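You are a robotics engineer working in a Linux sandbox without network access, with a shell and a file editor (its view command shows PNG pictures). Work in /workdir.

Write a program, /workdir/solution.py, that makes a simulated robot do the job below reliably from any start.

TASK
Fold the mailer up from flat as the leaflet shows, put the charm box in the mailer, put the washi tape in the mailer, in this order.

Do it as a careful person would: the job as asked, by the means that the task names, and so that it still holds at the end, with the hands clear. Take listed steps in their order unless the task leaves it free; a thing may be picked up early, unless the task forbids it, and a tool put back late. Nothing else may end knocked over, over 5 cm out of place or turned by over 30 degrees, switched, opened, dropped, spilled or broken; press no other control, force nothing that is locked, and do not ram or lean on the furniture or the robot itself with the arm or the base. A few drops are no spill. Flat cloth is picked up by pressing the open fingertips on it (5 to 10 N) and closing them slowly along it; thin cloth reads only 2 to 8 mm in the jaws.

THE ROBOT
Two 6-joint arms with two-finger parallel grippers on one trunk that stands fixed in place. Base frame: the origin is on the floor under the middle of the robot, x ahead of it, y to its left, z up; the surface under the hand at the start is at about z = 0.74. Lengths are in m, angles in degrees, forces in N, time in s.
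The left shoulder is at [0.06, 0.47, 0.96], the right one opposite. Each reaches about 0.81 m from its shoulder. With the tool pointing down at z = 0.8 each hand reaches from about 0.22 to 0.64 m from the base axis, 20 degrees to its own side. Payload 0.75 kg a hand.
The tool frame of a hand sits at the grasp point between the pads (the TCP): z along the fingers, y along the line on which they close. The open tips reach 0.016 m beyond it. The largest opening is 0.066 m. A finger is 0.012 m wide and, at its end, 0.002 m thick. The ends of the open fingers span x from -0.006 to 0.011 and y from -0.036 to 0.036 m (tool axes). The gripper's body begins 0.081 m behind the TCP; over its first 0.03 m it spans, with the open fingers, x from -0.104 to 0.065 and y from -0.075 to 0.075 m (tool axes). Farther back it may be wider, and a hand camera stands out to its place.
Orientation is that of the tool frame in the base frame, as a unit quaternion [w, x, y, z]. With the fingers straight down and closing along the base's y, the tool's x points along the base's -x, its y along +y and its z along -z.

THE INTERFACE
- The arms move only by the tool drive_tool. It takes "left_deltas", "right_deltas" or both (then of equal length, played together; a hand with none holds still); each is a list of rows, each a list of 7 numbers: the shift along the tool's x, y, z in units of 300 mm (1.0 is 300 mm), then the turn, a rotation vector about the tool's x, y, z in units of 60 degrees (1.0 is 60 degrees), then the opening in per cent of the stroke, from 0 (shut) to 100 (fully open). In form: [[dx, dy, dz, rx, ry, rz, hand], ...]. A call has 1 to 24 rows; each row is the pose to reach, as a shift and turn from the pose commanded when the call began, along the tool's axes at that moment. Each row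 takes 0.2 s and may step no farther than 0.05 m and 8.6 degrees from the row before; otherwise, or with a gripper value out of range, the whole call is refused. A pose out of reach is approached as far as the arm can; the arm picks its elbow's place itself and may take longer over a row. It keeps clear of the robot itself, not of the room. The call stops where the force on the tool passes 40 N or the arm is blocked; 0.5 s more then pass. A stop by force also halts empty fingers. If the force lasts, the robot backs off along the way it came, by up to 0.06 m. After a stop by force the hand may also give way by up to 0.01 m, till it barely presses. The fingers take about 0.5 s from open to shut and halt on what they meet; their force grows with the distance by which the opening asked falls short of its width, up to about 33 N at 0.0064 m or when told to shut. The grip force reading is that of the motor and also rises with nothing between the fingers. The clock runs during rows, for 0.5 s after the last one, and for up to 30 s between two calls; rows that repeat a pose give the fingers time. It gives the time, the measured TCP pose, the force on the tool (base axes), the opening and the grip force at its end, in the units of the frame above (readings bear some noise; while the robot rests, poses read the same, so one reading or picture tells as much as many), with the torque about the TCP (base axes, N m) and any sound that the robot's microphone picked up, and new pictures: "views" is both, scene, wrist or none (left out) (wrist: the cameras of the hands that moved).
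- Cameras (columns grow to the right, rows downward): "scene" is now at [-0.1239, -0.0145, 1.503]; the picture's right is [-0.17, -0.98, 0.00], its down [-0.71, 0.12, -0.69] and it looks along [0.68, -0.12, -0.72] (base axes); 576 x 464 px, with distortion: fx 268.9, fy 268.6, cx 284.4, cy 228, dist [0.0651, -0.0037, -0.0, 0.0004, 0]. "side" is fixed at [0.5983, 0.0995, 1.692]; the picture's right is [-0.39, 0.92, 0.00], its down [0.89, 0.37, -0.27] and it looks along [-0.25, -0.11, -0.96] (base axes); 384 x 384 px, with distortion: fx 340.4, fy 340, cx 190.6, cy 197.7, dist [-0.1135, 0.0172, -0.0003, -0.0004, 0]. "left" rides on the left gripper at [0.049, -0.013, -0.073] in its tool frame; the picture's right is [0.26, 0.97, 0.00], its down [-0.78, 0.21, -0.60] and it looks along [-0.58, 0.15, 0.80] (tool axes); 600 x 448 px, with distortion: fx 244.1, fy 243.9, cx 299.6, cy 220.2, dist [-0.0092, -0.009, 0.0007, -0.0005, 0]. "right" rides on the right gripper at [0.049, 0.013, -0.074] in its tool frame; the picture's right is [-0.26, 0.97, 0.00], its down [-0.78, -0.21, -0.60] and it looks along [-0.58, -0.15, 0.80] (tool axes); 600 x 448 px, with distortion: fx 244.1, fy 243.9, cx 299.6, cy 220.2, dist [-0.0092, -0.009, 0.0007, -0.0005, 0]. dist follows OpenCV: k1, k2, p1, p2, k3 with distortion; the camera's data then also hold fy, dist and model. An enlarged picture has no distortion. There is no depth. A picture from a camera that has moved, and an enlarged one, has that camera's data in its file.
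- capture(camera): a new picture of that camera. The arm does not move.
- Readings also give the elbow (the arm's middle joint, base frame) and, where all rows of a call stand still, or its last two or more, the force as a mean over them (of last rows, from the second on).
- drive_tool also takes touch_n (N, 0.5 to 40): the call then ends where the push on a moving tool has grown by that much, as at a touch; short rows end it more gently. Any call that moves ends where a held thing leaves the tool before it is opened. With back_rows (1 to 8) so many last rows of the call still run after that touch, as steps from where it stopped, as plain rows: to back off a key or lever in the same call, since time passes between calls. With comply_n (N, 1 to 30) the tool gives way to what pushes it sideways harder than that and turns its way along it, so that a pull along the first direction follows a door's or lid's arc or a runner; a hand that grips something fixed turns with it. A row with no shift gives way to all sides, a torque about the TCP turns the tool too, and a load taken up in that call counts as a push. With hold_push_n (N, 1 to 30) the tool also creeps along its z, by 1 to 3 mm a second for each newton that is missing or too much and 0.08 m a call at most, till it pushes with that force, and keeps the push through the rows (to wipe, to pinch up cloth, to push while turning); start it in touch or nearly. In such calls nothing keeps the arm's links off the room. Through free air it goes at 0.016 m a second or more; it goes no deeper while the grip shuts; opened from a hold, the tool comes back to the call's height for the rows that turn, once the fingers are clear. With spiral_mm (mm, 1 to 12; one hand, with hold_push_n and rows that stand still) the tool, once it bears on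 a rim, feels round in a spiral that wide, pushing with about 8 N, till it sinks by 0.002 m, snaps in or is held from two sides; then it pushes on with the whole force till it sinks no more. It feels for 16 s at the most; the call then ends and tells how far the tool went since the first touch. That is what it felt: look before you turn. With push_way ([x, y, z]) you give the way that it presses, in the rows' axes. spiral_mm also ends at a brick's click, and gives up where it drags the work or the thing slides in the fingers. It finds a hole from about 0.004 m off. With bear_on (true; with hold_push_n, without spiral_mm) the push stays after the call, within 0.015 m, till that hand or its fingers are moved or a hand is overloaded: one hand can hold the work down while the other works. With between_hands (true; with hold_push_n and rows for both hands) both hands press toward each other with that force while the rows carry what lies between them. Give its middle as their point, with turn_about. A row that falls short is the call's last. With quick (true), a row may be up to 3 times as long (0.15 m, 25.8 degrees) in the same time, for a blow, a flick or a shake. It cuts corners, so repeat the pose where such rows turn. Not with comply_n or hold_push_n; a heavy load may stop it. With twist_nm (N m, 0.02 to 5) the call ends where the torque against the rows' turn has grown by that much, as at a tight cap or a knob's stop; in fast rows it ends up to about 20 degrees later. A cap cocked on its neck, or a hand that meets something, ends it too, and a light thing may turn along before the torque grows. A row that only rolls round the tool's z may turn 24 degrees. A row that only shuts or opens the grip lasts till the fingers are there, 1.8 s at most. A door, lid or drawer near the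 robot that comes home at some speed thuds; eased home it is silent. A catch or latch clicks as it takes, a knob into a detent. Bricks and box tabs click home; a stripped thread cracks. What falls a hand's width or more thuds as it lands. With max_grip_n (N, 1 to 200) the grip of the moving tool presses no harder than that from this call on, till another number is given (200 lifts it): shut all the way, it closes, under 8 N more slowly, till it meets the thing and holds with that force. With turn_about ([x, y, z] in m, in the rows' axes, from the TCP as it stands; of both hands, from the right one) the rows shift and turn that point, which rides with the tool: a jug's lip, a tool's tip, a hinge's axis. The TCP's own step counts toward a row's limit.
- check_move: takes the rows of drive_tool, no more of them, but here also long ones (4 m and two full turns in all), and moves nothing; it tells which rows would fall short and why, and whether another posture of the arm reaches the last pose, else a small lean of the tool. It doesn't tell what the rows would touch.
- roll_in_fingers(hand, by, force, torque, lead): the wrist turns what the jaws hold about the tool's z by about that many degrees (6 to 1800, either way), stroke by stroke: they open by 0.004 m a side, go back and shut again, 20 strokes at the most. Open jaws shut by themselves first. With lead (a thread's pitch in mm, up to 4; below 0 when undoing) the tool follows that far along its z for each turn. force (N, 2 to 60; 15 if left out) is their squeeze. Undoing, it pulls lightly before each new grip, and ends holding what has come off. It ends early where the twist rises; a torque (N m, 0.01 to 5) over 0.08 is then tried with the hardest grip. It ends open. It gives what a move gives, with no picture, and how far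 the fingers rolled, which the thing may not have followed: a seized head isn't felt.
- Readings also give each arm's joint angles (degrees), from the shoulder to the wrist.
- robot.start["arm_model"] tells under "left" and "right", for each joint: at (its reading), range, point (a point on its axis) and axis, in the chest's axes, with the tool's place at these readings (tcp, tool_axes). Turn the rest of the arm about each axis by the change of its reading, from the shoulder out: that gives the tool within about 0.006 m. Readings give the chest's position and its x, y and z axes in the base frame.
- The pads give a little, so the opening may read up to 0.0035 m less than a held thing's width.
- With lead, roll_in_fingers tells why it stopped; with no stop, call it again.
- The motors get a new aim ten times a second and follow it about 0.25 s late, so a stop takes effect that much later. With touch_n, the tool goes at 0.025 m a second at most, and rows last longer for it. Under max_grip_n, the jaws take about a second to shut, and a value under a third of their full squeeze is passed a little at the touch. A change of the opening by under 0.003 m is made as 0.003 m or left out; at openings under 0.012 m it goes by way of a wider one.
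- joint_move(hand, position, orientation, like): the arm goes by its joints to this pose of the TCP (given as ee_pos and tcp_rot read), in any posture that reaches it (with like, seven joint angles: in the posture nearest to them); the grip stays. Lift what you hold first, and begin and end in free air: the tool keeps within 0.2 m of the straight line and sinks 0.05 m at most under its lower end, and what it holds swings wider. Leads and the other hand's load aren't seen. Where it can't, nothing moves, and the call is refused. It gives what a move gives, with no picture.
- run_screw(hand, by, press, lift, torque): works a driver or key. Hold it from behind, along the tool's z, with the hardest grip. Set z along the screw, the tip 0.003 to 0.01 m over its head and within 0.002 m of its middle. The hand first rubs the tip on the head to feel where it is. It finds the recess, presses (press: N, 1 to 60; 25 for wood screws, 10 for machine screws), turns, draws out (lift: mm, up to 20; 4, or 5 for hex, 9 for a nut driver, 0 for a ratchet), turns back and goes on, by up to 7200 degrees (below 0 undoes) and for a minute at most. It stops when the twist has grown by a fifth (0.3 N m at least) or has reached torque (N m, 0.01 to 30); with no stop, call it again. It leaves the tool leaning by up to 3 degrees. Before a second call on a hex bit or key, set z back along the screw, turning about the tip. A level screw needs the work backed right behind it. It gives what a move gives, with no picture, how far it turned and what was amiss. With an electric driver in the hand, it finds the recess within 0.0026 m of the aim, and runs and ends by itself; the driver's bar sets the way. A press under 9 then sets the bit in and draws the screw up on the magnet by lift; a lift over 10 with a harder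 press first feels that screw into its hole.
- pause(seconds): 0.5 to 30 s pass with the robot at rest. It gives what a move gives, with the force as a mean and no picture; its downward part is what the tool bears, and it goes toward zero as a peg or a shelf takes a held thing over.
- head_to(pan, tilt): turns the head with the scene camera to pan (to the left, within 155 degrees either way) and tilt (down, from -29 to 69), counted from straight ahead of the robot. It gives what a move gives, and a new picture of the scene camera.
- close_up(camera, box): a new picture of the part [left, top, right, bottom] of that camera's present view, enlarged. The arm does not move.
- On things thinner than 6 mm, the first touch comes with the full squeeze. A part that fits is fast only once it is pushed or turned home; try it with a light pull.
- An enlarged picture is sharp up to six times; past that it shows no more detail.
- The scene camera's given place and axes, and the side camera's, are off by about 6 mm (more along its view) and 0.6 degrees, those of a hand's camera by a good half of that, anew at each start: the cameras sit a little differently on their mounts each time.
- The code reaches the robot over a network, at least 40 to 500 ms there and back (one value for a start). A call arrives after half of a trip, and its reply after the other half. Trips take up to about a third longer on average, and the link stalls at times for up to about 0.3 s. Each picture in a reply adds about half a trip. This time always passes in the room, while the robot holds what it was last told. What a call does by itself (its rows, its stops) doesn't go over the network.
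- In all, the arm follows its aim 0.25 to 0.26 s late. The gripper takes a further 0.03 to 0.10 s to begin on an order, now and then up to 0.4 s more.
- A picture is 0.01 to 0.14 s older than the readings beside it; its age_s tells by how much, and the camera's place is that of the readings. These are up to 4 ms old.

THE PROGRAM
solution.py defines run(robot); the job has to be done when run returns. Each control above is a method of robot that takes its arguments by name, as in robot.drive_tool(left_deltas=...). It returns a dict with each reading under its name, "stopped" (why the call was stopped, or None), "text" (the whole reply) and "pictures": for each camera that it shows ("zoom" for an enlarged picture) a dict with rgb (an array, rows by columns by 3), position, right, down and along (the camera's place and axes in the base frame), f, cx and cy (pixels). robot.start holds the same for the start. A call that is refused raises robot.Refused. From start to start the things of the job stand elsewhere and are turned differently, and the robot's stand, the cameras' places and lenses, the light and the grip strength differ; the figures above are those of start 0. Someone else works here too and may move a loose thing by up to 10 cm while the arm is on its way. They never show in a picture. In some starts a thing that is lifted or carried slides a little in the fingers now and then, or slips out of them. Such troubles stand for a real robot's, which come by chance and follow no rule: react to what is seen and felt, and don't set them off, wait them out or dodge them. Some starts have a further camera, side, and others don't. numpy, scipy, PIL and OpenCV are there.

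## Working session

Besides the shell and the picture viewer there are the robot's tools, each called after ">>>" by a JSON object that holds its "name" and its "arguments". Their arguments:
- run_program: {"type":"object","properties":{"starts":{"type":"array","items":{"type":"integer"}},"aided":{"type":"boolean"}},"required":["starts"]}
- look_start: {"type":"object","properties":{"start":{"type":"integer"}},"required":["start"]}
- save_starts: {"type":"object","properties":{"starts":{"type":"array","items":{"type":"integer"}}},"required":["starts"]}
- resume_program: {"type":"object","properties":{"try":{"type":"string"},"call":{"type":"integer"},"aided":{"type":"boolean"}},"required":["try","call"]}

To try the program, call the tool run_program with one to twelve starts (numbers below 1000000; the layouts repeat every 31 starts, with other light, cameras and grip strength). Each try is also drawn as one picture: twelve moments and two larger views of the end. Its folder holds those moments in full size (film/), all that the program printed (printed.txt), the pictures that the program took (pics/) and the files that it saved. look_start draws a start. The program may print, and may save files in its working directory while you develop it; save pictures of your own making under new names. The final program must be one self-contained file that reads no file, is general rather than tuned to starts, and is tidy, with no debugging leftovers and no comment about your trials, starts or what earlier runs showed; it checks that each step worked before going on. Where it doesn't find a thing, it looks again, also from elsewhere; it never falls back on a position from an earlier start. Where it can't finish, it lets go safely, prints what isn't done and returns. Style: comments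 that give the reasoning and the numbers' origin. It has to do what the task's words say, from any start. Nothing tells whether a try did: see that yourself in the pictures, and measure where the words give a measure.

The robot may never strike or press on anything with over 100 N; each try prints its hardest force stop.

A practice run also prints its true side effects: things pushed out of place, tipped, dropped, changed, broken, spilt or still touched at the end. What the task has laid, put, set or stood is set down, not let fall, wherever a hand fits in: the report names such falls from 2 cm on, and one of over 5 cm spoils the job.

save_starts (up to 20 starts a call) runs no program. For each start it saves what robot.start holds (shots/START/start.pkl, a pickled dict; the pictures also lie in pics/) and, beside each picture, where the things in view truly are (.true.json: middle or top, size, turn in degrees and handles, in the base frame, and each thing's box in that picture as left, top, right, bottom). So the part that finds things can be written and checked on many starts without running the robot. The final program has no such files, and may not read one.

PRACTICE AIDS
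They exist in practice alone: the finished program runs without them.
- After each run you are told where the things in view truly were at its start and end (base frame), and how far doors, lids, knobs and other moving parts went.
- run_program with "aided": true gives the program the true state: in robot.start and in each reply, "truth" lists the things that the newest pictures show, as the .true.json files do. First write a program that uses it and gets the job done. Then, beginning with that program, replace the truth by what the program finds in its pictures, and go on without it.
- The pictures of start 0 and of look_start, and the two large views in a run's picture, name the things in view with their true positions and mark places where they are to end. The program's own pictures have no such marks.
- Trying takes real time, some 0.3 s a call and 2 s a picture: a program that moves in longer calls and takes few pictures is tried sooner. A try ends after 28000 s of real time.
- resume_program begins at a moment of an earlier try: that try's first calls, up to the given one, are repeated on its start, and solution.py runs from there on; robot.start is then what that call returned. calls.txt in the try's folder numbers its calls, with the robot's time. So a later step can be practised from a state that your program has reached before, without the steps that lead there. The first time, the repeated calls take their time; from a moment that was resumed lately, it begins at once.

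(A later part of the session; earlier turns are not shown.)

```bash
cd /workdir/src; cat d_things.py e_eyes.py
```

```text
# ---------------------------------------------------------------- the things to pack

@dataclass(frozen=True)
class Kind:
    """Size and colour of a thing, measured in enlarged pictures."""
    name: str
    width: float
    thickness: float
    is_round: bool
    coloured: float     # how much of its thickness, from the top, differs from the table in tint
    tint: tuple         # how much bluer and greener than the table that part is


CHARM_BOX = Kind("charm box", 0.05, 0.026, False, 0.012, (0.14, 0.04))      # the lid is cream
WASHI_TAPE = Kind("washi tape", 0.044, 0.02, True, 0.02, (-0.7, -0.03))     # yellow


@dataclass
class Thing:
    """A thing that lies flat or, after a fall, stands on its edge with its faces towards its y."""
    kind: Kind
    place: Place
    on_edge: bool = False
    radius = 0.03

    @property
    def height(self):
        return self.kind.width if self.on_edge else self.kind.thickness

    @property
    def grip_width(self):
        return self.kind.thickness if self.on_edge else self.kind.width

    def changed(self, name, by):
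        return replace(self, place=self.place.changed(name, by))

    def drawn(self, view, whole=False):
        """Which pixels show its coloured part, or the whole of it."""
        kind = self.kind
        rim = polar(np.arange(0, 360, 15)).T if kind.is_round else np.array([(1, 1), (1, -1), (-1, -1), (-1, 1)])
        depth = kind.thickness if whole or self.on_edge else kind.coloured
        points = np.array([(*corner, kind.thickness / 2 - down) for corner in rim * kind.width / 2 for down in (0, depth)])
        points = self.place.to_base((points[:, [0, 2, 1]] if self.on_edge else points) + Z * self.height / 2)
        mask = np.zeros(view.size[::-1], np.uint8)
        return cv2.fillConvexPoly(mask, cv2.convexHull(fine_pixels(view.project(points))), 1, shift=4)


def bare_or_card(view, bluer, greener):
    """The bare table's tint varies by about 0.03, in shade by twice that."""
    return ((np.abs(bluer) < 0.1) & (np.abs(greener) < 0.08)) | grow(view.teal > 0.2, 3)


def find_thing(view, kind, near=None):
    """The patch of the thing's colour that is most like its outline; None where there is none."""
    bluer, greener = view.tint()
    robot = grow(view.robot_mask() & (bluer > -0.25), 3)        # the tape's inside is dark too, but yellow
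    strength = np.where(robot | (view.teal > 0.08) | (np.abs(greener - kind.tint[1]) > 0.15), 0, bluer / kind.tint[0])
    ground = bare_or_card(view, bluer, greener) & ~robot
    best, found = 0.75, None
    # Shade shifts the tints a little, so patches are cut out at several levels.
    for level in (0.45, 0.25, 0.7):
        coloured = without_slivers(cv2.morphologyEx((strength > level).astype(np.uint8), cv2.MORPH_CLOSE, np.ones((3, 3))), 3)
        for contour in cv2.findContours(coloured.astype(np.uint8), cv2.RETR_EXTERNAL, cv2.CHAIN_APPROX_NONE)[0]:
            x, y, _ = view.on_level(contour[:, 0].mean(0, keepdims=True), kind.thickness * 0.6)[0][0]
            if len(contour) < 40 or not (0.15 < x < 0.78 and abs(y) < 0.7) or near and near.distance(Place(x, y), 0) > 0.13:
                continue
            patch = cv2.drawContours(np.zeros(coloured.shape, np.uint8), [contour], 0, 1, cv2.FILLED) > 0
            patch &= ~robot
            if not 0.5 < patch.sum() / max(Thing(kind, Place(x, y)).drawn(view).sum(), 1) < 2:
                continue
            # It must stand out from what is round it, and that must be table or mailer.
            band = grow(patch, 8) & ~grow(patch, 4)
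            if ground[band].mean() < 0.4 or np.median(strength[patch]) - np.median(strength[band & ground]) < 0.5:
                continue
            evidence = np.where(patch, 1, np.where(robot, 0, -1)).astype(np.float32).ravel()

            def score(thing):
                return evidence @ thing.drawn(view).ravel()

            for on_edge in (False, True):
                thing = max((Thing(kind, Place(x, y, yaw), on_edge) for yaw in range(-90, 90, 15)), key=score)
                thing = climb(score, thing, sizes=(4, 1.5, 0.5))
                likeness = score(thing) / patch.sum() - 0.06 * on_edge      # lying flat is far likelier
                if likeness > best:
                    best, found = likeness, thing
    return found


class Room:
    """Where the table is bare, but for the mailer and the movable things, in a scene picture."""
    CELL = 0.004

    def __init__(self, view, movable):
        bare = bare_or_card(view, *view.tint())
        for thing in movable:
            bare |= grow(thing.drawn(view, whole=True), 4)
        self.x, self.y = np.meshgrid(np.arange(0.2, 0.72, self.CELL), np.arange(-0.62, 0.62, self.CELL), indexing="ij")
        pixels = view.project(np.dstack([self.x, self.y, np.full_like(self.x, TABLE)])).astype(np.float32)
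        # Slivers are marks on the table. What is out of view counts as taken.
        taken = cv2.remap(without_slivers(~bare, 4).astype(np.uint8), pixels, None, cv2.INTER_NEAREST, borderValue=1)
        self.clearance = self.CELL * cv2.distanceTransform(1 - taken, cv2.DIST_L2, 5)

    def around(self, points):
        """How far these points are from the nearest obstacle or edge."""
        cells = np.round((np.asarray(points)[..., :2] - [self.x[0, 0], self.y[0, 0]]) / self.CELL).astype(int)
        cells = np.clip(cells, 0, np.array(self.x.shape) - 1)
        return self.clearance[cells[..., 0], cells[..., 1]]


# ---------------------------------------------------------------- looking

BASE = Place()
HOVER = 0.1     # fingertips at this height pass over standing walls
# Postures for the calibration pictures, spread like those of the folds: the fingertips' x and
# outward y from the blank's middle, their height, and the hand's turn. Inner and outer ones
# alternate, so that with the right hand one step ahead the two stay apart.
SURVEY = [(-0.05, 0.21, 0.16, jaws_along, 25, 0), (-0.06, 0.12, 0.10, jaws_along, 10, 10),
          (-0.07, 0.21, 0.10, jaws_along, 40, 5), (-0.02, 0.10, 0.09, jaws_along, 35, 5),
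          (-0.07, 0.22, 0.09, jaws_along, 5, 0), (0.03, 0.14, 0.10, jaws_along, 45, -10),
          (0.04, 0.21, 0.09, jaws_across, 0, 10), (0.06, 0.13, 0.10, jaws_across, 25, -12),
          (0.00, 0.20, 0.18, jaws_across, 5, 0), (0.00, 0.10, 0.09, jaws_across, 15, 0),
          (-0.06, 0.20, 0.10, jaws_across, 25, 8), (-0.04, 0.13, 0.12, jaws_across, 10, -10)]


class Eyes:
    """Takes the pictures, and keeps what they last showed of the mailer."""

    def __init__(self, rig):
        self.rig = rig
        self.scene_error = np.zeros(6)
        self.mailer = None
        # The head stays like this from here on, so that one correction serves all its pictures.
        self.scene = View(rig.note(rig.robot.head_to(pan=0, tilt=55))["pictures"]["scene"], self.scene_error)

    def zoom(self, middle, half_x, half_y):
        """An enlarged scene picture of the table round that place."""
        corners = self.scene.project([(middle.x + x, middle.y + y, TABLE)
                                      for x in (-half_x, half_x) for y in (-half_y, half_y)])
        low, high = np.clip([corners.min(0), corners.max(0)], 0, self.scene.size - 1).astype(int)
        reply = self.rig.note(self.rig.robot.close_up(camera="scene", box=np.r_[low, high].tolist()))
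        return View(reply["pictures"]["zoom"], self.scene_error)

    def from_hands(self, place, paths):
        """Move the hands and take their cameras' pictures there."""
        pictures = self.rig.move(place, paths, step=0.04, wait=1, views="wrist")["pictures"]
        return [View(pictures[arm.name], arm.mount, arm) for arm in map(self.rig.arms.get, paths)]

    def raise_hands(self, x=0.4, y=0.25):
        """Both hands so high that the scene camera sees the table under them."""
        self.rig.move(BASE, {hand: [Aim((x, y * hand, 0.27), jaws_along(hand, 10), STROKE, swing=True)]
                             for hand in (LEFT, RIGHT)}, step=0.04)

    def overview(self):
        return self.zoom(Place(0.45, 0), 0.3, 0.5)

    def see_blank(self):
        """A scene picture of the flat blank, and its place."""
        for x, y in ((0.4, 0.25), (0.35, 0.45), (0.3, 0.2)):
            self.raise_hands(x, y)
            place = teal_patch(self.overview())
            view = place and self.zoom(place, 0.24, 0.3)
            place = view and find_blank(view)
            if place:
                return view, place
        raise GiveUp("no flat mailer is to be seen")

    def calibrate(self):
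        """Correct arms and cameras by pictures of the blank, which must lie still meanwhile."""
        for _ in range(3):
            view, place = self.see_blank()
            middle = Place(np.clip(place.x, 0.42, 0.46), np.clip(place.y, -0.04, 0.04))
            pairs = []
            for i in range(len(SURVEY)):
                paths = {}
                for hand in (LEFT, RIGHT):
                    x, y, z, jaws, lean, pitch = SURVEY[(i + (hand == RIGHT)) % len(SURVEY)]
                    paths[hand] = [Aim((x, y * hand, z), jaws(hand, lean, pitch), STROKE, swing=True)]
                pairs.append(self.from_hands(middle, paths))
            error, place, shares = calibrate(list(zip(*pairs)), view, place)
            if np.percentile(shares, 10) > 0.7:
                self.scene_error = error
                self.scene.locate(error)
                self.mailer = Mailer(place, dict.fromkeys(CREASES, 0.0))
                for arm in self.rig.arms.values():
                    arm.settle()
                return
            for arm in self.rig.arms.values():
                arm.offset, arm.mount = np.zeros(6), np.zeros(6)
        raise GiveUp("the pictures of the flat mailer do not agree")

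    def look(self, outcomes=()):
        """Fit the mailer anew. Each outcome gives angles that the creases worked on may now have.

        From the head a lying and a standing long wall look much alike, so the hands look
        along the mailer from both ends as well.
        """
        creases = list(dict.fromkeys(crease for outcome in outcomes for crease in outcome))
        guesses = [self.mailer] + [self.mailer.folded(outcome) for outcome in outcomes]
        for attempt in range(4):
            place = self.mailer.place
            station = Place(np.clip(place.x, 0.36, 0.52), np.clip(place.y, -0.1, 0.1), np.clip(place.yaw, -15, 15))
            views = self.from_hands(station, {
                hand: [Aim((0, 0.2 * hand, 0.14 + 0.02 * attempt), jaws_across(hand, 20, 10), STROKE, swing=True)]
                for hand in (LEFT, RIGHT)})
            self.mailer, wrong = fit_mailer([self.zoom(place, 0.17, 0.27)] + views, guesses, creases)
            if wrong < 0.02 and self.mailer.place.distance(place) < 0.06:
                return
            guesses = [Mailer(self.mailer.place, guess.folds) for guess in guesses] + [self.mailer]
            if wrong >= 0.02:
                creases = list(CREASES)
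        if wrong > 0.1:
            raise GiveUp("the mailer's shape cannot be made out")

    def confirm(self):
        """A last glance before the hands touch the mailer, as someone may have moved it."""
        place = self.mailer.place
        seen, _ = fit_mailer([self.zoom(place, 0.17, 0.27)], [self.mailer])
        if seen.place.distance(place) > 0.006:
            raise Moved("the mailer has been moved")

    def find(self, kind):
        """Search the table for a thing, with the hands in other places each time."""
        for x, y in ((0.4, 0.25), (0.35, 0.45), (0.3, 0.2)):
            self.raise_hands(x, y)
            for middle, half_y in ((Place(0.45, 0), 0.5), (Place(0.45, 0.35), 0.3), (Place(0.45, -0.35), 0.3)):
                thing = find_thing(self.zoom(middle, 0.3, half_y), kind)
                thing = thing and find_thing(self.zoom(thing.place, 0.15, 0.2), kind, thing.place)
                if thing:
                    return thing
        for hand in (LEFT, RIGHT):
            for x, y in ((0.35, 0.4), (0.55, 0.4), (0.5, 0.1)):
                aim = Aim((x, y * hand, 0.18), jaws_along(hand, 15, 10), STROKE, swing=True)
                thing = find_thing(self.from_hands(BASE, {hand: [aim]})[0], kind)
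                if thing:
                    return thing
            self.raise_hands()
        raise GiveUp(f"the {kind.name} is not to be seen")
```

```bash
cd /workdir/src; cat g_pack.py h_job.py; cat z_dev.py truth.py; cat dev.sh exp.sh steps.sh sel.sh ll.sh mk.sh
```

```text
# ---------------------------------------------------------------- carrying

GRIP = 12               # ample for things of some grams, and gentle on card
GRIP_HEIGHT = 0.006     # of the fingertips over what the thing stands on
OVER_WALLS = 0.088      # a lift that clears the walls by 2 cm, should the thing slide in the fingers


def gripping_axes(yaw, tilt):
    """The jaws close along the y of that yaw. A tilt about this line keeps the pads flat on the thing."""
    return turn(yaw * DEG * Z) @ turn(tilt * DEG * Y) @ DOWN


def beyond_walls(mailer, points):
    """How far points lie outside the walls of the folded mailer; below zero inside."""
    return (np.abs(mailer.place.from_base(points)[..., :2]) - [WALL_CREASE, SIDE_CREASE - RIM / 2]).max(-1)


class Carrier:
    """Picks a thing up and sets it down."""

    def __init__(self, rig, eyes):
        self.rig, self.eyes = rig, eyes

    def elbow_room(self, room, place, yaw):
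        """A cost for how near the open fingers, and less so the gripper's body, come to other things."""
        frame = Place(place.x, place.y, yaw)
        fingers = frame.to_base([(0, y, 0) for y in (-0.06, -0.045, -0.035, 0.035, 0.045, 0.06)])
        clearance = room.around(fingers)
        if self.eyes.mailer.folds["wall", BACK] > 45:
            clearance = np.minimum(clearance, np.abs(beyond_walls(self.eyes.mailer, fingers)))
        body = room.around(frame.to_base([(0.104, 0, 0), (-0.09, 0, 0), (0, 0.08, 0), (0, -0.08, 0)]))
        return 3000 * max(0, 0.025 - clearance.min()) + 3 * np.sum(body < 0.01)

    def choose_grip(self, arm, thing, goal, room, keep_yaw):
        """The yaw of the jaws at the thing and at the goal, and their tilt."""
        def strain(place, yaw, tilt):
            leeway = min(arm.leeway(place.to_base(Z * z), gripping_axes(yaw, tilt)) for z in (GRIP_HEIGHT, HOVER))
            return 4 * max(0, 6 - leeway) + 0.03 * abs((yaw + 45 * arm.hand + 180) % 360 - 180)

        spacing = 180 if thing.on_edge else 30 if thing.kind.is_round else 90
        options = []
        for yaw in thing.place.yaw + np.arange(0, 360, spacing):
            cramped = self.elbow_room(room, thing.place, yaw)
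            for goal_yaw in (yaw,) if keep_yaw else (goal.yaw, goal.yaw + 180):
                cost = cramped + keep_yaw * self.elbow_room(room, goal, yaw)
                options += [(cost + strain(thing.place, yaw, tilt) + strain(goal, goal_yaw, tilt) + 0.5 * abs(tilt),
                             yaw, goal_yaw, tilt) for tilt in range(-30, 31, 5)]
        return min(options)[1:]

    def carry(self, thing, goal, room, lift, level=0.0):
        """Take the thing, lifted by so much, to the goal, and set it down on that level.

        Into the mailer the jaws close along the goal's y; on the table the thing is not turned.
        """
        hand = LEFT if thing.place.y + goal.y > 0 else RIGHT
        arm = self.rig.arms[hand]
        yaw, goal_yaw, tilt = self.choose_grip(arm, thing, goal, room, keep_yaw=not level)

        def go(place, yaw, heights, gap, squeeze=False, swing=False, **options):
            self.rig.move(BASE, {hand: [Aim((place.x, place.y, z), gripping_axes(yaw, tilt), gap, squeeze=squeeze, swing=swing)
                                        for z in heights]}, **options)

        # The hand's own camera has the last word, as the thing may have been moved meanwhile.
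        above = Aim((thing.place.x, thing.place.y, HOVER - 0.015), gripping_axes(yaw, tilt), STROKE, swing=True)
        self.rig.move(BASE, {hand: [replace(above, tip=(*above.tip[:2], HOVER + 0.03))]}, step=0.04)
        seen = find_thing(self.eyes.from_hands(BASE, {hand: [above]})[0], thing.kind, thing.place)
        if not seen or seen.on_edge != thing.on_edge or seen.place.distance(thing.place, 0) > 0.025:
            raise Moved(f"the {thing.kind.name} is not under the hand")
        if thing.on_edge or not thing.kind.is_round:
            yaw += (seen.place.yaw - yaw + 45) % 90 - 45
        width, at = thing.grip_width, seen.place
        low = GRIP_HEIGHT + CARD * (level and beyond_walls(self.eyes.mailer, at.to_base(Z)) < 0)
        go(at, yaw, (thing.height + 0.02, low), min(STROKE, width + 0.03), step=0.015)
        go(at, yaw, (low,), width, squeeze=True, wait=5, max_grip_n=GRIP)
        if abs(arm.opening - width) > 0.007:
            raise Moved(f"the fingers have missed the {thing.kind.name}")
        try:
            go(at, yaw, (low + 0.01, low + lift), width, squeeze=True, carrying=True, step=0.02)
            if level:
                self.eyes.confirm()
            go(goal, goal_yaw, (low + lift,), width, squeeze=True, swing=bool(level), carrying=True)
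            go(goal, goal_yaw, (level + GRIP_HEIGHT + 0.01, level + GRIP_HEIGHT - 0.001), width, squeeze=True,
               carrying=True, step=0.012, wait=2)
            if abs(arm.opening - width) > 0.007:
                raise Moved(f"the {thing.kind.name} has slipped out")
        except (Blocked, Moved):
            if arm.opening > width - 0.007:     # still held: back to where it stood, rather than let it fall
                here = Place(*arm.fingertip()[:2])
                go(here, goal_yaw if here.distance(goal, 0) < here.distance(at, 0) else yaw, (low + lift,), width, squeeze=True)
                go(at, yaw, (low + lift,), width, squeeze=True, swing=True)
                go(at, yaw, (low,), width, squeeze=True, step=0.012, wait=2)
            raise
        go(goal, goal_yaw, (level + GRIP_HEIGHT,), width + 0.011, wait=3, max_grip_n=200)
        go(goal, goal_yaw, (thing.height + 0.01, HOVER + 0.02), width + 0.011, step=0.02)


# ---------------------------------------------------------------- the job

# The arms reach round the back wall only with the mailer near them, and round everything else
# only with it a little farther off. Found by tracing the joints through the folds.
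STATIONS = {BACK: Place(0.397, 0.012, 6), FRONT: Place(0.457, 0, -6)}
# x and y ranges, in the mailer's frame, of the blank and of where a hand comes as low as the things.
BLANK_AREA = [((-0.13, 0.13), (-0.168, 0.168)), ((-0.068, 0.068), (-0.243, 0.243))]
HAND_AREA = {BACK: [((0.06, 0.16), (0.1, 0.31))], FRONT: [((-0.18, -0.07), (0.1, 0.31)), ((-0.02, 0.02), (-0.3, 0.3))]}
# Where the things go in the mailer; the jaws close along these y, which keeps the fingers off
# the walls and off the first thing.
SPOTS = {CHARM_BOX: Place(0, 0.028, 0), WASHI_TAPE: Place(0, -0.045, 90)}
ATTEMPTS = 5


def points_in(areas, place):
    return place.to_base([(x, y, 0) for xs, ys in areas for x in np.linspace(*xs, 14) for y in np.linspace(*ys, 40)])


class Job:
    def __init__(self, robot):
        self.rig = Rig(robot)
        self.eyes = Eyes(self.rig)
        self.folder = Folder(self.rig, self.eyes)
        self.carrier = Carrier(self.rig, self.eyes)
        self.stations = STATIONS
        self.attempts = Counter()
        self.clicks = Counter()

    def count(self, *what):
        """The number of earlier attempts at this; gives up after too many."""
        self.attempts[what] += 1
        if self.attempts[what] > ATTEMPTS:
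            raise GiveUp(f"{what[0]} failed {ATTEMPTS} times")
        return self.attempts[what] - 1

    def withdraw(self):
        """Let go, and lift both hands straight up."""
        paths = {}
        for hand, arm in self.rig.arms.items():
            arm.settle()
            x, y, z = BASE.from_base(arm.fingertip())
            gap = min(STROKE, arm.opening + 0.012) if arm.opening > 0.001 else 0.0
            arm.gap = max(arm.opening, 0)
            paths[hand] = [Aim((x, y, height), arm.forward(arm.q)[1], gap) for height in (z, z, max(z, HOVER + 0.03))]
        with suppress(Blocked):
            self.rig.move(BASE, paths, step=0.02, max_grip_n=200)

    def work_area(self, stations):
        """Points of the table that the blank sweeps or a hand comes near."""
        stops = [self.eyes.mailer.place, stations[BACK], stations[FRONT]]
        return np.vstack([points_in(BLANK_AREA, a.towards(b, part)) for a, b in zip(stops, stops[1:])
                          for part in np.linspace(0, 1, 5)]
                         + [points_in(HAND_AREA[side], stations[side]) for side in stations])

    def make_room(self):
        """Keep the work clear of what must stay, and set the things to pack aside where they are in its way."""
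        things = {kind: self.eyes.find(kind) for kind in SPOTS}
        room = Room(self.eyes.overview(), things.values())

        def shifted(by):
            return {side: place.changed("y", by) for side, place in STATIONS.items()}

        def clearance(by):      # beside the mailer; in front it may overhang the table's edge
            points = np.vstack([points_in(BLANK_AREA + HAND_AREA[side], place) for side, place in shifted(by).items()])
            return min(room.around(points[points[:, 0] > 0.38]).min(), 0.012)

        self.stations = shifted(max((0, 0.01, -0.01, 0.02, -0.02), key=clearance))
        area = cKDTree(self.work_area(self.stations)[:, :2])
        for kind, thing in things.items():
            reach = kind.width * (0.5 if kind.is_round else 0.71) + 0.012
            while area.query([thing.place.x, thing.place.y])[0] < reach:
                self.count("setting aside the " + kind.name)
                room = Room(self.eyes.overview(), [thing])
                spots, here = np.c_[room.x.ravel(), room.y.ravel()], np.array([thing.place.x, thing.place.y])
                spots = spots[(area.query(spots)[0] > reach + 0.012) & (room.around(spots) > 0.07) & (spots[:, 0] < 0.58)]
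                if not len(spots):
                    raise GiveUp(f"there is no room to set the {kind.name} aside")
                spot = spots[np.argmin(np.linalg.norm(spots - here, axis=1))]
                lift = 0.012 if room.around(np.linspace(here, spot, 20)).min() > 0.04 else 0.05
                try:
                    self.carrier.carry(thing, Place(*spot), room, lift)
                except (Blocked, Moved) as trouble:
                    print(trouble)
                    self.withdraw()
                thing = self.eyes.find(kind)

    def next_for_wall(self, side):
        folds, folder = self.eyes.mailer.folds, self.folder
        wall, ear = folds["wall", side], folds["ear", side, LEFT]
        # Under 86 degrees a long wall gets in the way of the side walls.
        if wall > 87 or wall > 83 and self.attempts["fold_wall", side] > 1:
            return None
        if wall < 12:
            return folder.lift_ear if ear < 12 else folder.crank_wall, side
        return folder.flatten_ear if ear > 13 and wall < 65 else folder.fold_wall, side

    def next_for_ears(self, end):
        for side in (BACK, FRONT):
            if self.eyes.mailer.folds["ear", side, end] < 80:
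                return self.folder.tuck_ear, side, end
        return None

    def next_for_side_wall(self, end):
        folds, folder = self.eyes.mailer.folds, self.folder
        if folds["side", end] < 12:
            return self.next_for_ears(end) or (folder.lift_side_wall, end)
        if folds["side", end] < 78 or folds["curl", end] < 150:
            self.clicks[end] = 0
            return folder.roll_side_wall, end
        return (folder.lock_side_wall, end) if self.clicks[end] < 2 else None

    def fold_until_done(self, choose, which, station):
        """Make the fold that the pictures call for, and look again, till there is none."""
        while step := choose(which):
            fold, *arguments = step
            mailer = self.eyes.mailer
            off = mailer.place.distance(station)
            if off > 0.018 + 0.006 * self.attempts["drag", choose.__name__, which] and min(
                    mailer.folds["side", end] for end in (LEFT, RIGHT)) < 30:
                fold, arguments, attempt = self.folder.drag, [station], self.count("drag", choose.__name__, which)
            else:
                attempt = self.count(fold.__name__, *arguments)
            clicks = self.rig.clicks
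            try:
                outcomes = fold(*arguments, attempt)
            except (Blocked, Moved) as trouble:
                print(f"{fold.__name__}: {trouble}")
                self.withdraw()
                outcomes = [mailer.folds] if isinstance(trouble, Blocked) else []
            self.eyes.look(outcomes)
            self.clicks[which] += self.rig.clicks - clicks

    def fold(self):
        self.eyes.calibrate()
        self.make_room()
        self.eyes.look()
        for side in (BACK, FRONT):
            self.fold_until_done(self.next_for_wall, side, self.stations[side])
        for choose in (self.next_for_ears, self.next_for_side_wall):
            for end in (LEFT, RIGHT):
                self.fold_until_done(choose, end, self.stations[FRONT])

    def pack(self, kind):
        set_down = False
        while True:
            thing, mailer = self.eyes.find(kind), self.eyes.mailer
            if set_down and beyond_walls(mailer, thing.place.to_base(Z)) < -0.015:
                return
            self.count("packing the " + kind.name)
            goal = Place(*mailer.place.to_base((SPOTS[kind].x, SPOTS[kind].y, 0))[:2], mailer.place.yaw + SPOTS[kind].yaw)
            try:
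                self.carrier.carry(thing, goal, Room(self.eyes.overview(), [thing]), OVER_WALLS, CARD)
                set_down = True
            except (Blocked, Moved) as trouble:
                print(trouble)
                self.withdraw()
                self.eyes.look()


def run(robot):
    job = Job(robot)
    steps = [("fold the mailer", job.fold)] + [(f"put the {kind.name} in", partial(job.pack, kind)) for kind in SPOTS]
    for number, (_, step) in enumerate(steps):
        try:
            step()
        except (GiveUp, Blocked, robot.Refused) as trouble:
            print(f"Stopped: {trouble}. Not done: {', '.join(name for name, _ in steps[number:])}.")
            with suppress(Blocked, robot.Refused):
                job.withdraw()
                job.eyes.raise_hands()
            return
    print("The mailer is folded, and the charm box and the washi tape are in it.")


# ================================================================ development only
import pickle, base64, time, traceback
RESUME = None
STOP_AFTER = None
_run = run
_log = open('log.txt', 'w')
def say(*a):
    print(*a, file=_log, flush=True)
def mm(v): return '(' + ' '.join(f'{1000 * x:.0f}' for x in v) + ')'
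def pstr(p): return f'({1000 * p.x:.1f} {1000 * p.y:.1f} {p.yaw:.1f})'
class Tap:
    def __init__(s, robot):
        s.r = robot; s.start = robot.start; s.Refused = robot.Refused; s.n = 0; s.truth = robot.start.get('truth'); s.job = None
        s.t = 0; s.calls = []
    def __getattr__(s, name):
        def f(**k):
            s.n += 1
            try: r = getattr(s.r, name)(**k)
            except s.Refused as e:
                say(f'  #{s.n} {name} REFUSED {e}'); raise
            s.truth = r.get('truth', s.truth); s.t = r.get('t', s.t)
            s.calls.append((s.n, name, k, {a: b for a, b in r.items() if a not in ('pictures', 'text')}))
            if name == 'drive_tool' and s.job:
                line = f'  #{s.n} t={s.t:.0f} {len(k.get("left_deltas") or k.get("right_deltas"))}r'
                place = s.job.eyes.mailer.place if s.job.eyes.mailer else BASE
                for arm in s.job.rig.arms.values():
                    if arm.name + '_deltas' in k:
                        arm.read(r); tcp, tool = arm.forward(arm.q)
                        err = (arm.fingertip() - (tcp + TIP * tool[:, 2])) @ place.axes
                        line += f' {arm.name[0].upper()}{mm(place.from_base(arm.fingertip()))} e{mm(err)} g{1000 * arm.opening:.1f}/{arm.grip_force:.1f} F{length(r[arm.name + "_force"]):.0f}'
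                if s.truth and s.job.eyes.mailer:
                    try:
                        tp = true_place(s.truth); line += ' ' + re.sub(' +', ' ', fstr(true_folds(s.truth))) + ' rim ' + '/'.join(f"{t['now']:.0f}" for t in sorted(s.truth, key=lambda t: -t.get('centre', [0, 0])[1]) if t['name'].endswith('top')) + f' @{1000 * tp.x:.0f},{1000 * tp.y:.0f},{tp.yaw:.0f}'
                    except Exception: pass
                odd = [l for l in r['text'].split('\n') if not re.match(r'(t:|left|right|chest|head pan|truth|stops so far|stopped in)', l)]
                say(line, (r['stopped'] or '')[:75], *odd)
            return r
        return f
def picture_of(view): return view.meta
_view_init = View.__init__
def _init(self, picture, error, arm=None):
    _view_init(self, picture, error, arm)
    self.meta = dict(n=TAP.n, hand=arm and arm.hand, reading=arm and arm.reading, offset=arm and arm.offset.copy(), error=np.array(error))
View.__init__ = _init
def plain(m): return (astuple(m.place), dict(m.folds))
def state(job):
    return dict(n=TAP.n, arms={h: {k: getattr(a, k) for k in ('offset', 'mount', 'q', 'lag', 'push', 'command', 'gap', 'asked_gap')} for h, a in job.rig.arms.items()},
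                scene_error=job.eyes.scene_error, mailer=plain(job.eyes.mailer), stations={k: astuple(p) for k, p in job.stations.items()},
                attempts=dict(job.attempts), clicks=dict(job.clicks))
STATES, FITS = {}, []
_fit = fit_mailer
def fit_mailer(views, guesses, creases=()):
    t0 = time.process_time(); m, wrong = _fit(views, guesses, creases)
    FITS.append(dict(views=[v.meta for v in views], guesses=[plain(g) for g in guesses], creases=list(creases), result=plain(m), wrong=wrong, truth=TAP.truth))
    line = f' {"LOOK" if len(views) > 1 else "conf"} #{TAP.n} {pstr(m.place)} wrong {wrong:.3f} cpu {time.process_time() - t0:.1f}'
    try:
        p = true_place(TAP.truth); line += f' err({1000 * (m.place.x - p.x):.1f} {1000 * (m.place.y - p.y):.1f} {m.place.yaw - p.yaw:.1f})'
        if len(views) > 1: line += f'\n     est  {fstr(m.folds)}\n     true {fstr(true_folds(TAP.truth))}'
    except Exception:
        if len(views) > 1: line += f'\n     est  {fstr(m.folds)}'
    say(line); return m, wrong
_find = find_thing
def find_thing(view, kind, near=None):
    th = _find(view, kind, near); line = f' find #{TAP.n} {kind.name} ' + (f'{pstr(th.place)} edge={th.on_edge}' if th else 'None')
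    FITS.append(dict(views=[view.meta], kind=kind.name, near=near and astuple(near), truth=TAP.truth))
    for t in TAP.truth or []:
        if t['name'] == kind.name: line += f' true {mm(t["centre"])} yaw {t["yaw"]} tilt {t["tilt"]}'
    say(line); return th
_cal = calibrate
def calibrate(*a):
    e, p, sh = _cal(*a); line = f' CAL {pstr(p)} shares min {min(sh):.2f} p10 {np.percentile(sh, 10):.2f}'
    if TAP.truth: line += ' true ' + pstr(true_place(TAP.truth))
    say(line); return e, p, sh
class Enough(Exception): pass
def traced(cls, name):
    f = getattr(cls, name)
    def g(self, *a, **k):
        if TAP.job.eyes.mailer: STATES[TAP.n] = state(TAP.job)
        say(f'{name} {[x for x in a if isinstance(x, (int, Place, Kind, Thing))]} after #{TAP.n} t={TAP.t}')
        if STOP_AFTER and STOP_AFTER(name, a): raise Enough
        try: return f(self, *a, **k)
        except Exception as e:
            say(f' !! {name}: {type(e).__name__} {e}'); raise
    g.__name__ = name; setattr(cls, name, g)
for _n in ('drag', 'lift_ear', 'crank_wall', 'flatten_ear', 'fold_wall', 'tuck_ear', 'lift_side_wall', 'roll_side_wall', 'lock_side_wall'): traced(Folder, _n)
traced(Carrier, 'carry'); traced(Job, 'withdraw'); traced(Job, 'make_room'); traced(Job, 'pack')
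_job_init = Job.__init__
def _jinit(self, robot):
    _job_init(self, robot); TAP.job = self
    if RESUME:
        S = pickle.loads(base64.b64decode(RESUME)); TAP.n += S['n']
        for h, d in S['arms'].items(): self.rig.arms[h].__dict__.update(d)
        self.eyes.scene_error = S['scene_error']; self.eyes.scene.locate(S['scene_error'])
        self.eyes.mailer = Mailer(Place(*S['mailer'][0]), S['mailer'][1]); self.stations = {k: Place(*p) for k, p in S['stations'].items()}
        self.attempts.update({k: min(v, 1) - 1 if k[0] != 'fold_wall' else v for k, v in S['attempts'].items()}); self.clicks.update(S['clicks'])
        self.eyes.calibrate = lambda: None
        if any(v > 5 for v in S['mailer'][1].values()): self.make_room = lambda: None
Job.__init__ = _jinit
def run(robot):
    global TAP
    TAP = Tap(robot)
    try: experiment(Job(TAP)) if 'experiment' in globals() else _run(TAP)
    except Enough: pass
    except Exception:
        say(traceback.format_exc()); print(traceback.format_exc()[-600:])
    finally:
        say(f'END #{TAP.n} t={TAP.t}')
        pickle.dump(dict(states=STATES, fits=FITS, calls=TAP.calls), open('dev.pkl', 'wb'))
def true_frame(truth):
    T={t['name']:t for t in truth}; A=[];B=[]
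    for n,t in T.items():
        if 'pivot' in t and n.endswith(('outer wall','k wall','t wall')):
            A.append(complex(.0665*(('back' in n)-('front' in n)),.1083*(('left' in n)-('right' in n)))); B.append(complex(*t['pivot'][:2]))
    A.append(0);B.append(complex(*T['mailer']['centre'][:2]))
    A,B=np.array(A),np.array(B); w=np.sum((B-B.mean())*np.conj(A-A.mean())); w/=max(abs(w),1e-9); c=B.mean()-w*A.mean()
    return c,np.degrees(np.angle(w))
def true_place(truth):
    c,a=true_frame(truth); return Place(c.real,c.imag,(a+90)%180-90)
def true_folds(truth):
    k=1 if abs(true_frame(truth)[1])<90 else -1; N={t['name'][7:]:t['now'] for t in truth if 'now' in t}; F={}; nan=float('nan')
    for s,sn in ((k,'back'),(-k,'front')):
        F['wall',s]=N.get(sn+' wall',nan)
        for e,en in ((k,'left'),(-k,'right')):
            F['ear',s,e]=N.get(f'{en} {sn} ear',nan); F['side',e]=N.get(en+' outer wall',nan); F['curl',e]=N.get(en+' wall top',nan)+N.get(en+' inner wall',nan)
    return F
def fstr(F): return ' '.join(('|' if i in(2,6) else '')+f'{F[c]:4.0f}' for i,c in enumerate(CREASES))
#!/bin/bash
# usage: dev.sh [RUN CALL] ; extra python in $EXTRA
cd /workdir/src; cat a_core.py b_see.py c_model.py d_things.py e_eyes.py f_fold.py g_pack.py h_job.py truth.py z_dev.py > /workdir/solution.py
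if [ -n "$1" ]; then python3 - >> /workdir/solution.py <<P
import pickle,base64,glob
S=pickle.load(open(glob.glob('/workdir/runs/$1*')[0]+'/dev.pkl','rb'))['states']
print('RESUME=%r'%base64.b64encode(pickle.dumps(S[$2])))
P
fi
echo "$EXTRA" >> /workdir/solution.py
python3 -m py_compile /workdir/solution.py
#!/bin/bash
# usage: exp.sh RUN CALL < experiment code
EXTRA="$(cat)" /workdir/src/dev.sh $1 $2
#!/bin/bash
# one line per step: the step and the true state after it
for d in /workdir/runs/$1*; do echo == $d; awk '/^[a-z]/{if(l)print l; l=$0; sub(/ after/,"",l); sub(/ t=.*/,"",l); gsub(/Place\([^)]*\)|Thing\(.*/,"",l)} /^ !!/{l=l" !!"substr($0,4,70)} /^     true/{t=$0; gsub(/ +/," ",t); l=l" ->"substr(t,6)} /click/{l=l" CLICK"} /thud/{l=l" THUD"} END{print l}' $d/log.txt; done
#!/bin/bash
# usage: sel.sh RUN FROM TO
awk -v a=$2 -v b=$3 '/^  #/{n=substr($1,2)+0} {if(n>=a&&n<=b)print}' /workdir/runs/$1*/log.txt | sed 's/ *stops so far.*N//; s/(the readings are.*//' | cut -c1-${4:-200}
#!/bin/bash
cut -c1-${1:-220} $(ls -d /workdir/runs/* | tail -1)/log.txt
#!/bin/bash
cd /workdir/src; cat "$@" > /workdir/solution.py; python3 -m py_compile /workdir/solution.py
```

```bash
cd /workdir/src; cat x_lift.py; ls /workdir/runs | tail -30; ./steps.sh 052; ./steps.sh 053; cut -c1-190 /workdir/runs/054*/log.txt | head -90
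```

```text
def lift(job, hand, edge, angles, spot, lean, grip, down=3, split=1, tlean=25, taper=True, low=0):
    self=job.folder
    def aim(angle, out=0.0, up=0.0, push=0.0, down=0.0):
        x, y, z = edge(angle)
        return Aim((x, hand * (y + out), z - CARD / 2 + up), jaws_along(hand, tlean), HALF_OPEN, hand, (0, -hand * push, -down))
    def against(push): return self.held(pull=(0, hand * push / 2))
    self.begin(hand, aim(0, 0.008), spot, lean)
    push = 4.5
    arm = self.work([aim(0, 0.008, down=down), aim(0, down=down), aim(0, push=push, down=down)], [self.held(), self.held(), against(push)], step=0.005)
    while arm.grip_force < grip - 0.5 and push < 9:
        push += min(2, 0.9 * (grip - arm.grip_force))
        self.work([aim(0, push=push, down=down)], [against(push)])
    say('push',push)
    pushes = [push * (min(1, 1.25 - angle / angles[-1]) if taper else 1) for angle in angles]
    A=[aim(angle, push=push) for angle, push in zip(angles, pushes)]; B=[*map(against, pushes)]
    for i in range(0,len(A),split): self.work(A[i:i+split],B[i:i+split],step=0.012)
    top = angles[-1]
    self.work([aim(0.75 * top, 0.009), aim(0.6 * top, 0.02), aim(0.6 * top, 0.025, 0.04), aim(0, 0.01, HOVER + 0.02)], [self.held()])
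    self.end()
def ear_edge(side,end=1): return lambda angle: about_cross_crease((0.093, EAR_CREASE + EAR_LENGTH, CARD / 2), EAR_CREASE, angle) * [side, 1, 1]
def side_edge(angle): return (0, *side_wall_point(angle, 1.8 * angle, INNER))
def goto(job,side):
    for i in range(3):
        if job.eyes.mailer.place.distance(STATIONS[side])>0.018: job.folder.drag(STATIONS[side],i); job.eyes.look()
def result(tag): say('RESULT',tag,re.sub(' +',' ',fstr(true_folds(TAP.truth))))
042_start2
043_start2
044_start2
045_start2
046_start2
047_start2
048_start2
049_start0
049_start1
049_start14
049_start18
049_start2
049_start3
049_start4
049_start5
049_start6
049_start7
049_start8
049_start9
050_start0
050_start2
050_start3
050_start7
051_start2
052_start2
053_start3
054_start2
055_start1
055_start2
055_start7
== /workdir/runs/052_start2
 CLICK
== /workdir/runs/053_start3
 -> nan 87 | 94 91 93 91 | 19 0 8 0
roll_side_wall [1, 0] #231 CLICK -> nan 88 | 90 91 90 91 | 90 0 179 0
lift_side_wall [-1, 0] #245 -> nan 88 | 90 91 90 91 | 90 0 179 8
lift_side_wall [-1, 1] #257 -> nan 88 | 90 91 90 91 | 90 16 179 13
roll_side_wall [-1, 0] #269 CLICK -> nan 89 | 90 90 90 90 | 90 90 179 179
pack [Kind(name='charm box', width=0.05, thickness=0.026, is_round=False, coloured=0.012, tint=(0.14, 0.04))] #283
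carry [
pack [Kind(name='washi tape', width=0.044, thickness=0.02, is_round=True, coloured=0.02, tint=(-0.7, -0.03))] #300
carry [ !! pack: GiveUp the washi tape is not to be seen
withdraw [] #334
  #36 t=84 17r L(90 156 111) e(-3 -4 -6) g35.0/0.1 F6 R(95 -54 114) e(2 -4 4) g0.0/22.1 F9  0 0 | 0 0 0 0 | -0 -0 0 0 rim 0/0 @407,15,6 
 conf #37 (410.0 9.4 5.3) wrong 0.003 cpu 0.0 err(3.4 -5.6 -0.7)
  #38 t=88 11r L(91 160 7) e(-2 -0 0) g35.0/0.0 F15 R(95 -53 3) e(2 -3 -0) g0.0/22.1 F19  0 0 | 0 0 0 0 | 0 0 0 0 rim 0/0 @407,15,6 
  #39 t=90 5r L(96 152 8) e(3 0 1) g35.3/1.5 F18 R(95 -53 2) e(2 -3 -1) g0.0/22.7 F18  0 0 | 0 0 0 0 | 0 0 0 0 rim 0/0 @407,15,6 
  #40 t=91 1r L(98 152 8) e(5 -0 0) g34.6/3.7 F19 R(96 -54 2) e(3 -4 -1) g0.0/22.8 F21  0 0 | 0 0 0 0 | 0 0 0 0 rim 0/0 @408,15,6 
  #41 t=92 1r L(98 152 8) e(5 -1 0) g34.6/4.4 F19 R(96 -54 2) e(3 -4 -1) g0.0/23.3 F20  0 0 | 0 0 0 0 | 0 0 0 0 rim 0/0 @408,15,6 
  #42 t=93 1r L(98 151 8) e(5 -1 1) g35.0/4.9 F19 R(96 -54 2) e(3 -4 -1) g0.0/23.1 F19  0 0 | 0 0 0 0 | 0 0 0 0 rim 0/0 @408,14,6 
push 9.11
  #43 t=94 1r L(99 151 8) e(6 -1 1) g35.3/5.8 F16 R(96 -55 2) e(3 -5 -1) g0.0/22.5 F20  0 0 | 0 0 0 0 | 0 0 0 0 rim 0/0 @408,14,6 
  #44 t=96 1r L(99 151 8) e(6 -1 -1) g35.3/5.7 F12 R(96 -55 2) e(3 -5 -1) g0.0/22.9 F20  0 0 | 0 0 0 0 | 0 0 0 0 rim 0/0 @408,14,6 
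  #45 t=97 1r L(100 151 8) e(7 -1 -3) g35.0/6.0 F13 R(96 -55 2) e(3 -5 -1) g0.0/22.2 F21  0 0 | 0 0 0 0 | 0 0 0 0 rim 0/0 @408,14,6 
  #46 t=98 1r L(100 151 10) e(7 -1 -4) g35.0/5.0 F13 R(96 -55 2) e(3 -5 -1) g0.0/22.7 F19  0 0 | 2 0 0 0 | 0 0 0 0 rim 0/0 @408,14,6 
  #47 t=99 1r L(100 151 14) e(7 -0 -3) g35.0/5.5 F12 R(96 -55 2) e(3 -5 -1) g0.0/23.1 F19  0 0 | 6 0 0 0 | 0 0 0 0 rim 0/0 @409,14,6 
  #48 t=100 1r L(100 150 19) e(7 -1 -1) g35.0/5.4 F12 R(96 -55 2) e(3 -5 -1) g0.0/22.9 F20  0 0 | 11 0 0 0 | 0 0 0 0 rim 0/0 @409,14,6 
  #49 t=101 1r L(100 149 23) e(7 -1 -0) g34.6/5.0 F12 R(96 -55 2) e(3 -5 -1) g0.0/23.1 F19  0 0 | 14 0 0 0 | 0 0 0 0 rim 0/0 @409,14,6 
  #50 t=102 1r L(100 148 28) e(7 -1 2) g34.6/4.2 F14 R(96 -55 2) e(3 -5 -1) g0.0/22.6 F19  0 0 | 19 0 0 0 | 0 0 0 0 rim 0/0 @409,14,6 
  #51 t=103 1r L(100 146 32) e(7 -2 3) g34.6/4.5 F12 R(96 -55 2) e(3 -5 -1) g0.0/22.9 F19  0 0 | 23 0 0 0 | 0 0 0 0 rim 0/0 @409,14,6 
  #52 t=104 1r L(100 144 36) e(7 -2 4) g34.6/4.0 F14 R(96 -55 2) e(3 -5 -1) g0.0/22.6 F19  0 0 | 27 0 0 0 | 0 0 0 0 rim 0/0 @409,14,6 
  #53 t=106 1r L(100 139 45) e(7 -5 9) g34.2/3.4 F14 R(97 -55 2) e(4 -5 -1) g0.0/22.7 F19  0 0 | 36 0 0 0 | 0 0 0 0 rim 0/0 @409,14,6 
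  #54 t=107 1r L(100 132 54) e(7 -11 14) g33.8/2.3 F11 R(97 -55 2) e(4 -5 -1) g0.0/22.8 F19  0 0 | 47 0 0 0 | 0 0 0 0 rim 0/0 @409,14,6 
  #55 t=109 9r L(91 162 122) e(-2 -1 -5) g33.1/0.1 F3 R(96 -55 3) e(3 -5 -0) g0.0/23.1 F17  0 0 | 20 0 0 0 | 0 0 0 0 rim 0/0 @409,14,6 
  #56 t=112 8r R(95 -53 124) e(2 -3 4) g0.0/23.1 F3  -0 0 | 20 0 0 0 | 0 0 0 0 rim 0/0 @409,16,6 
END #56 t=111.8
```

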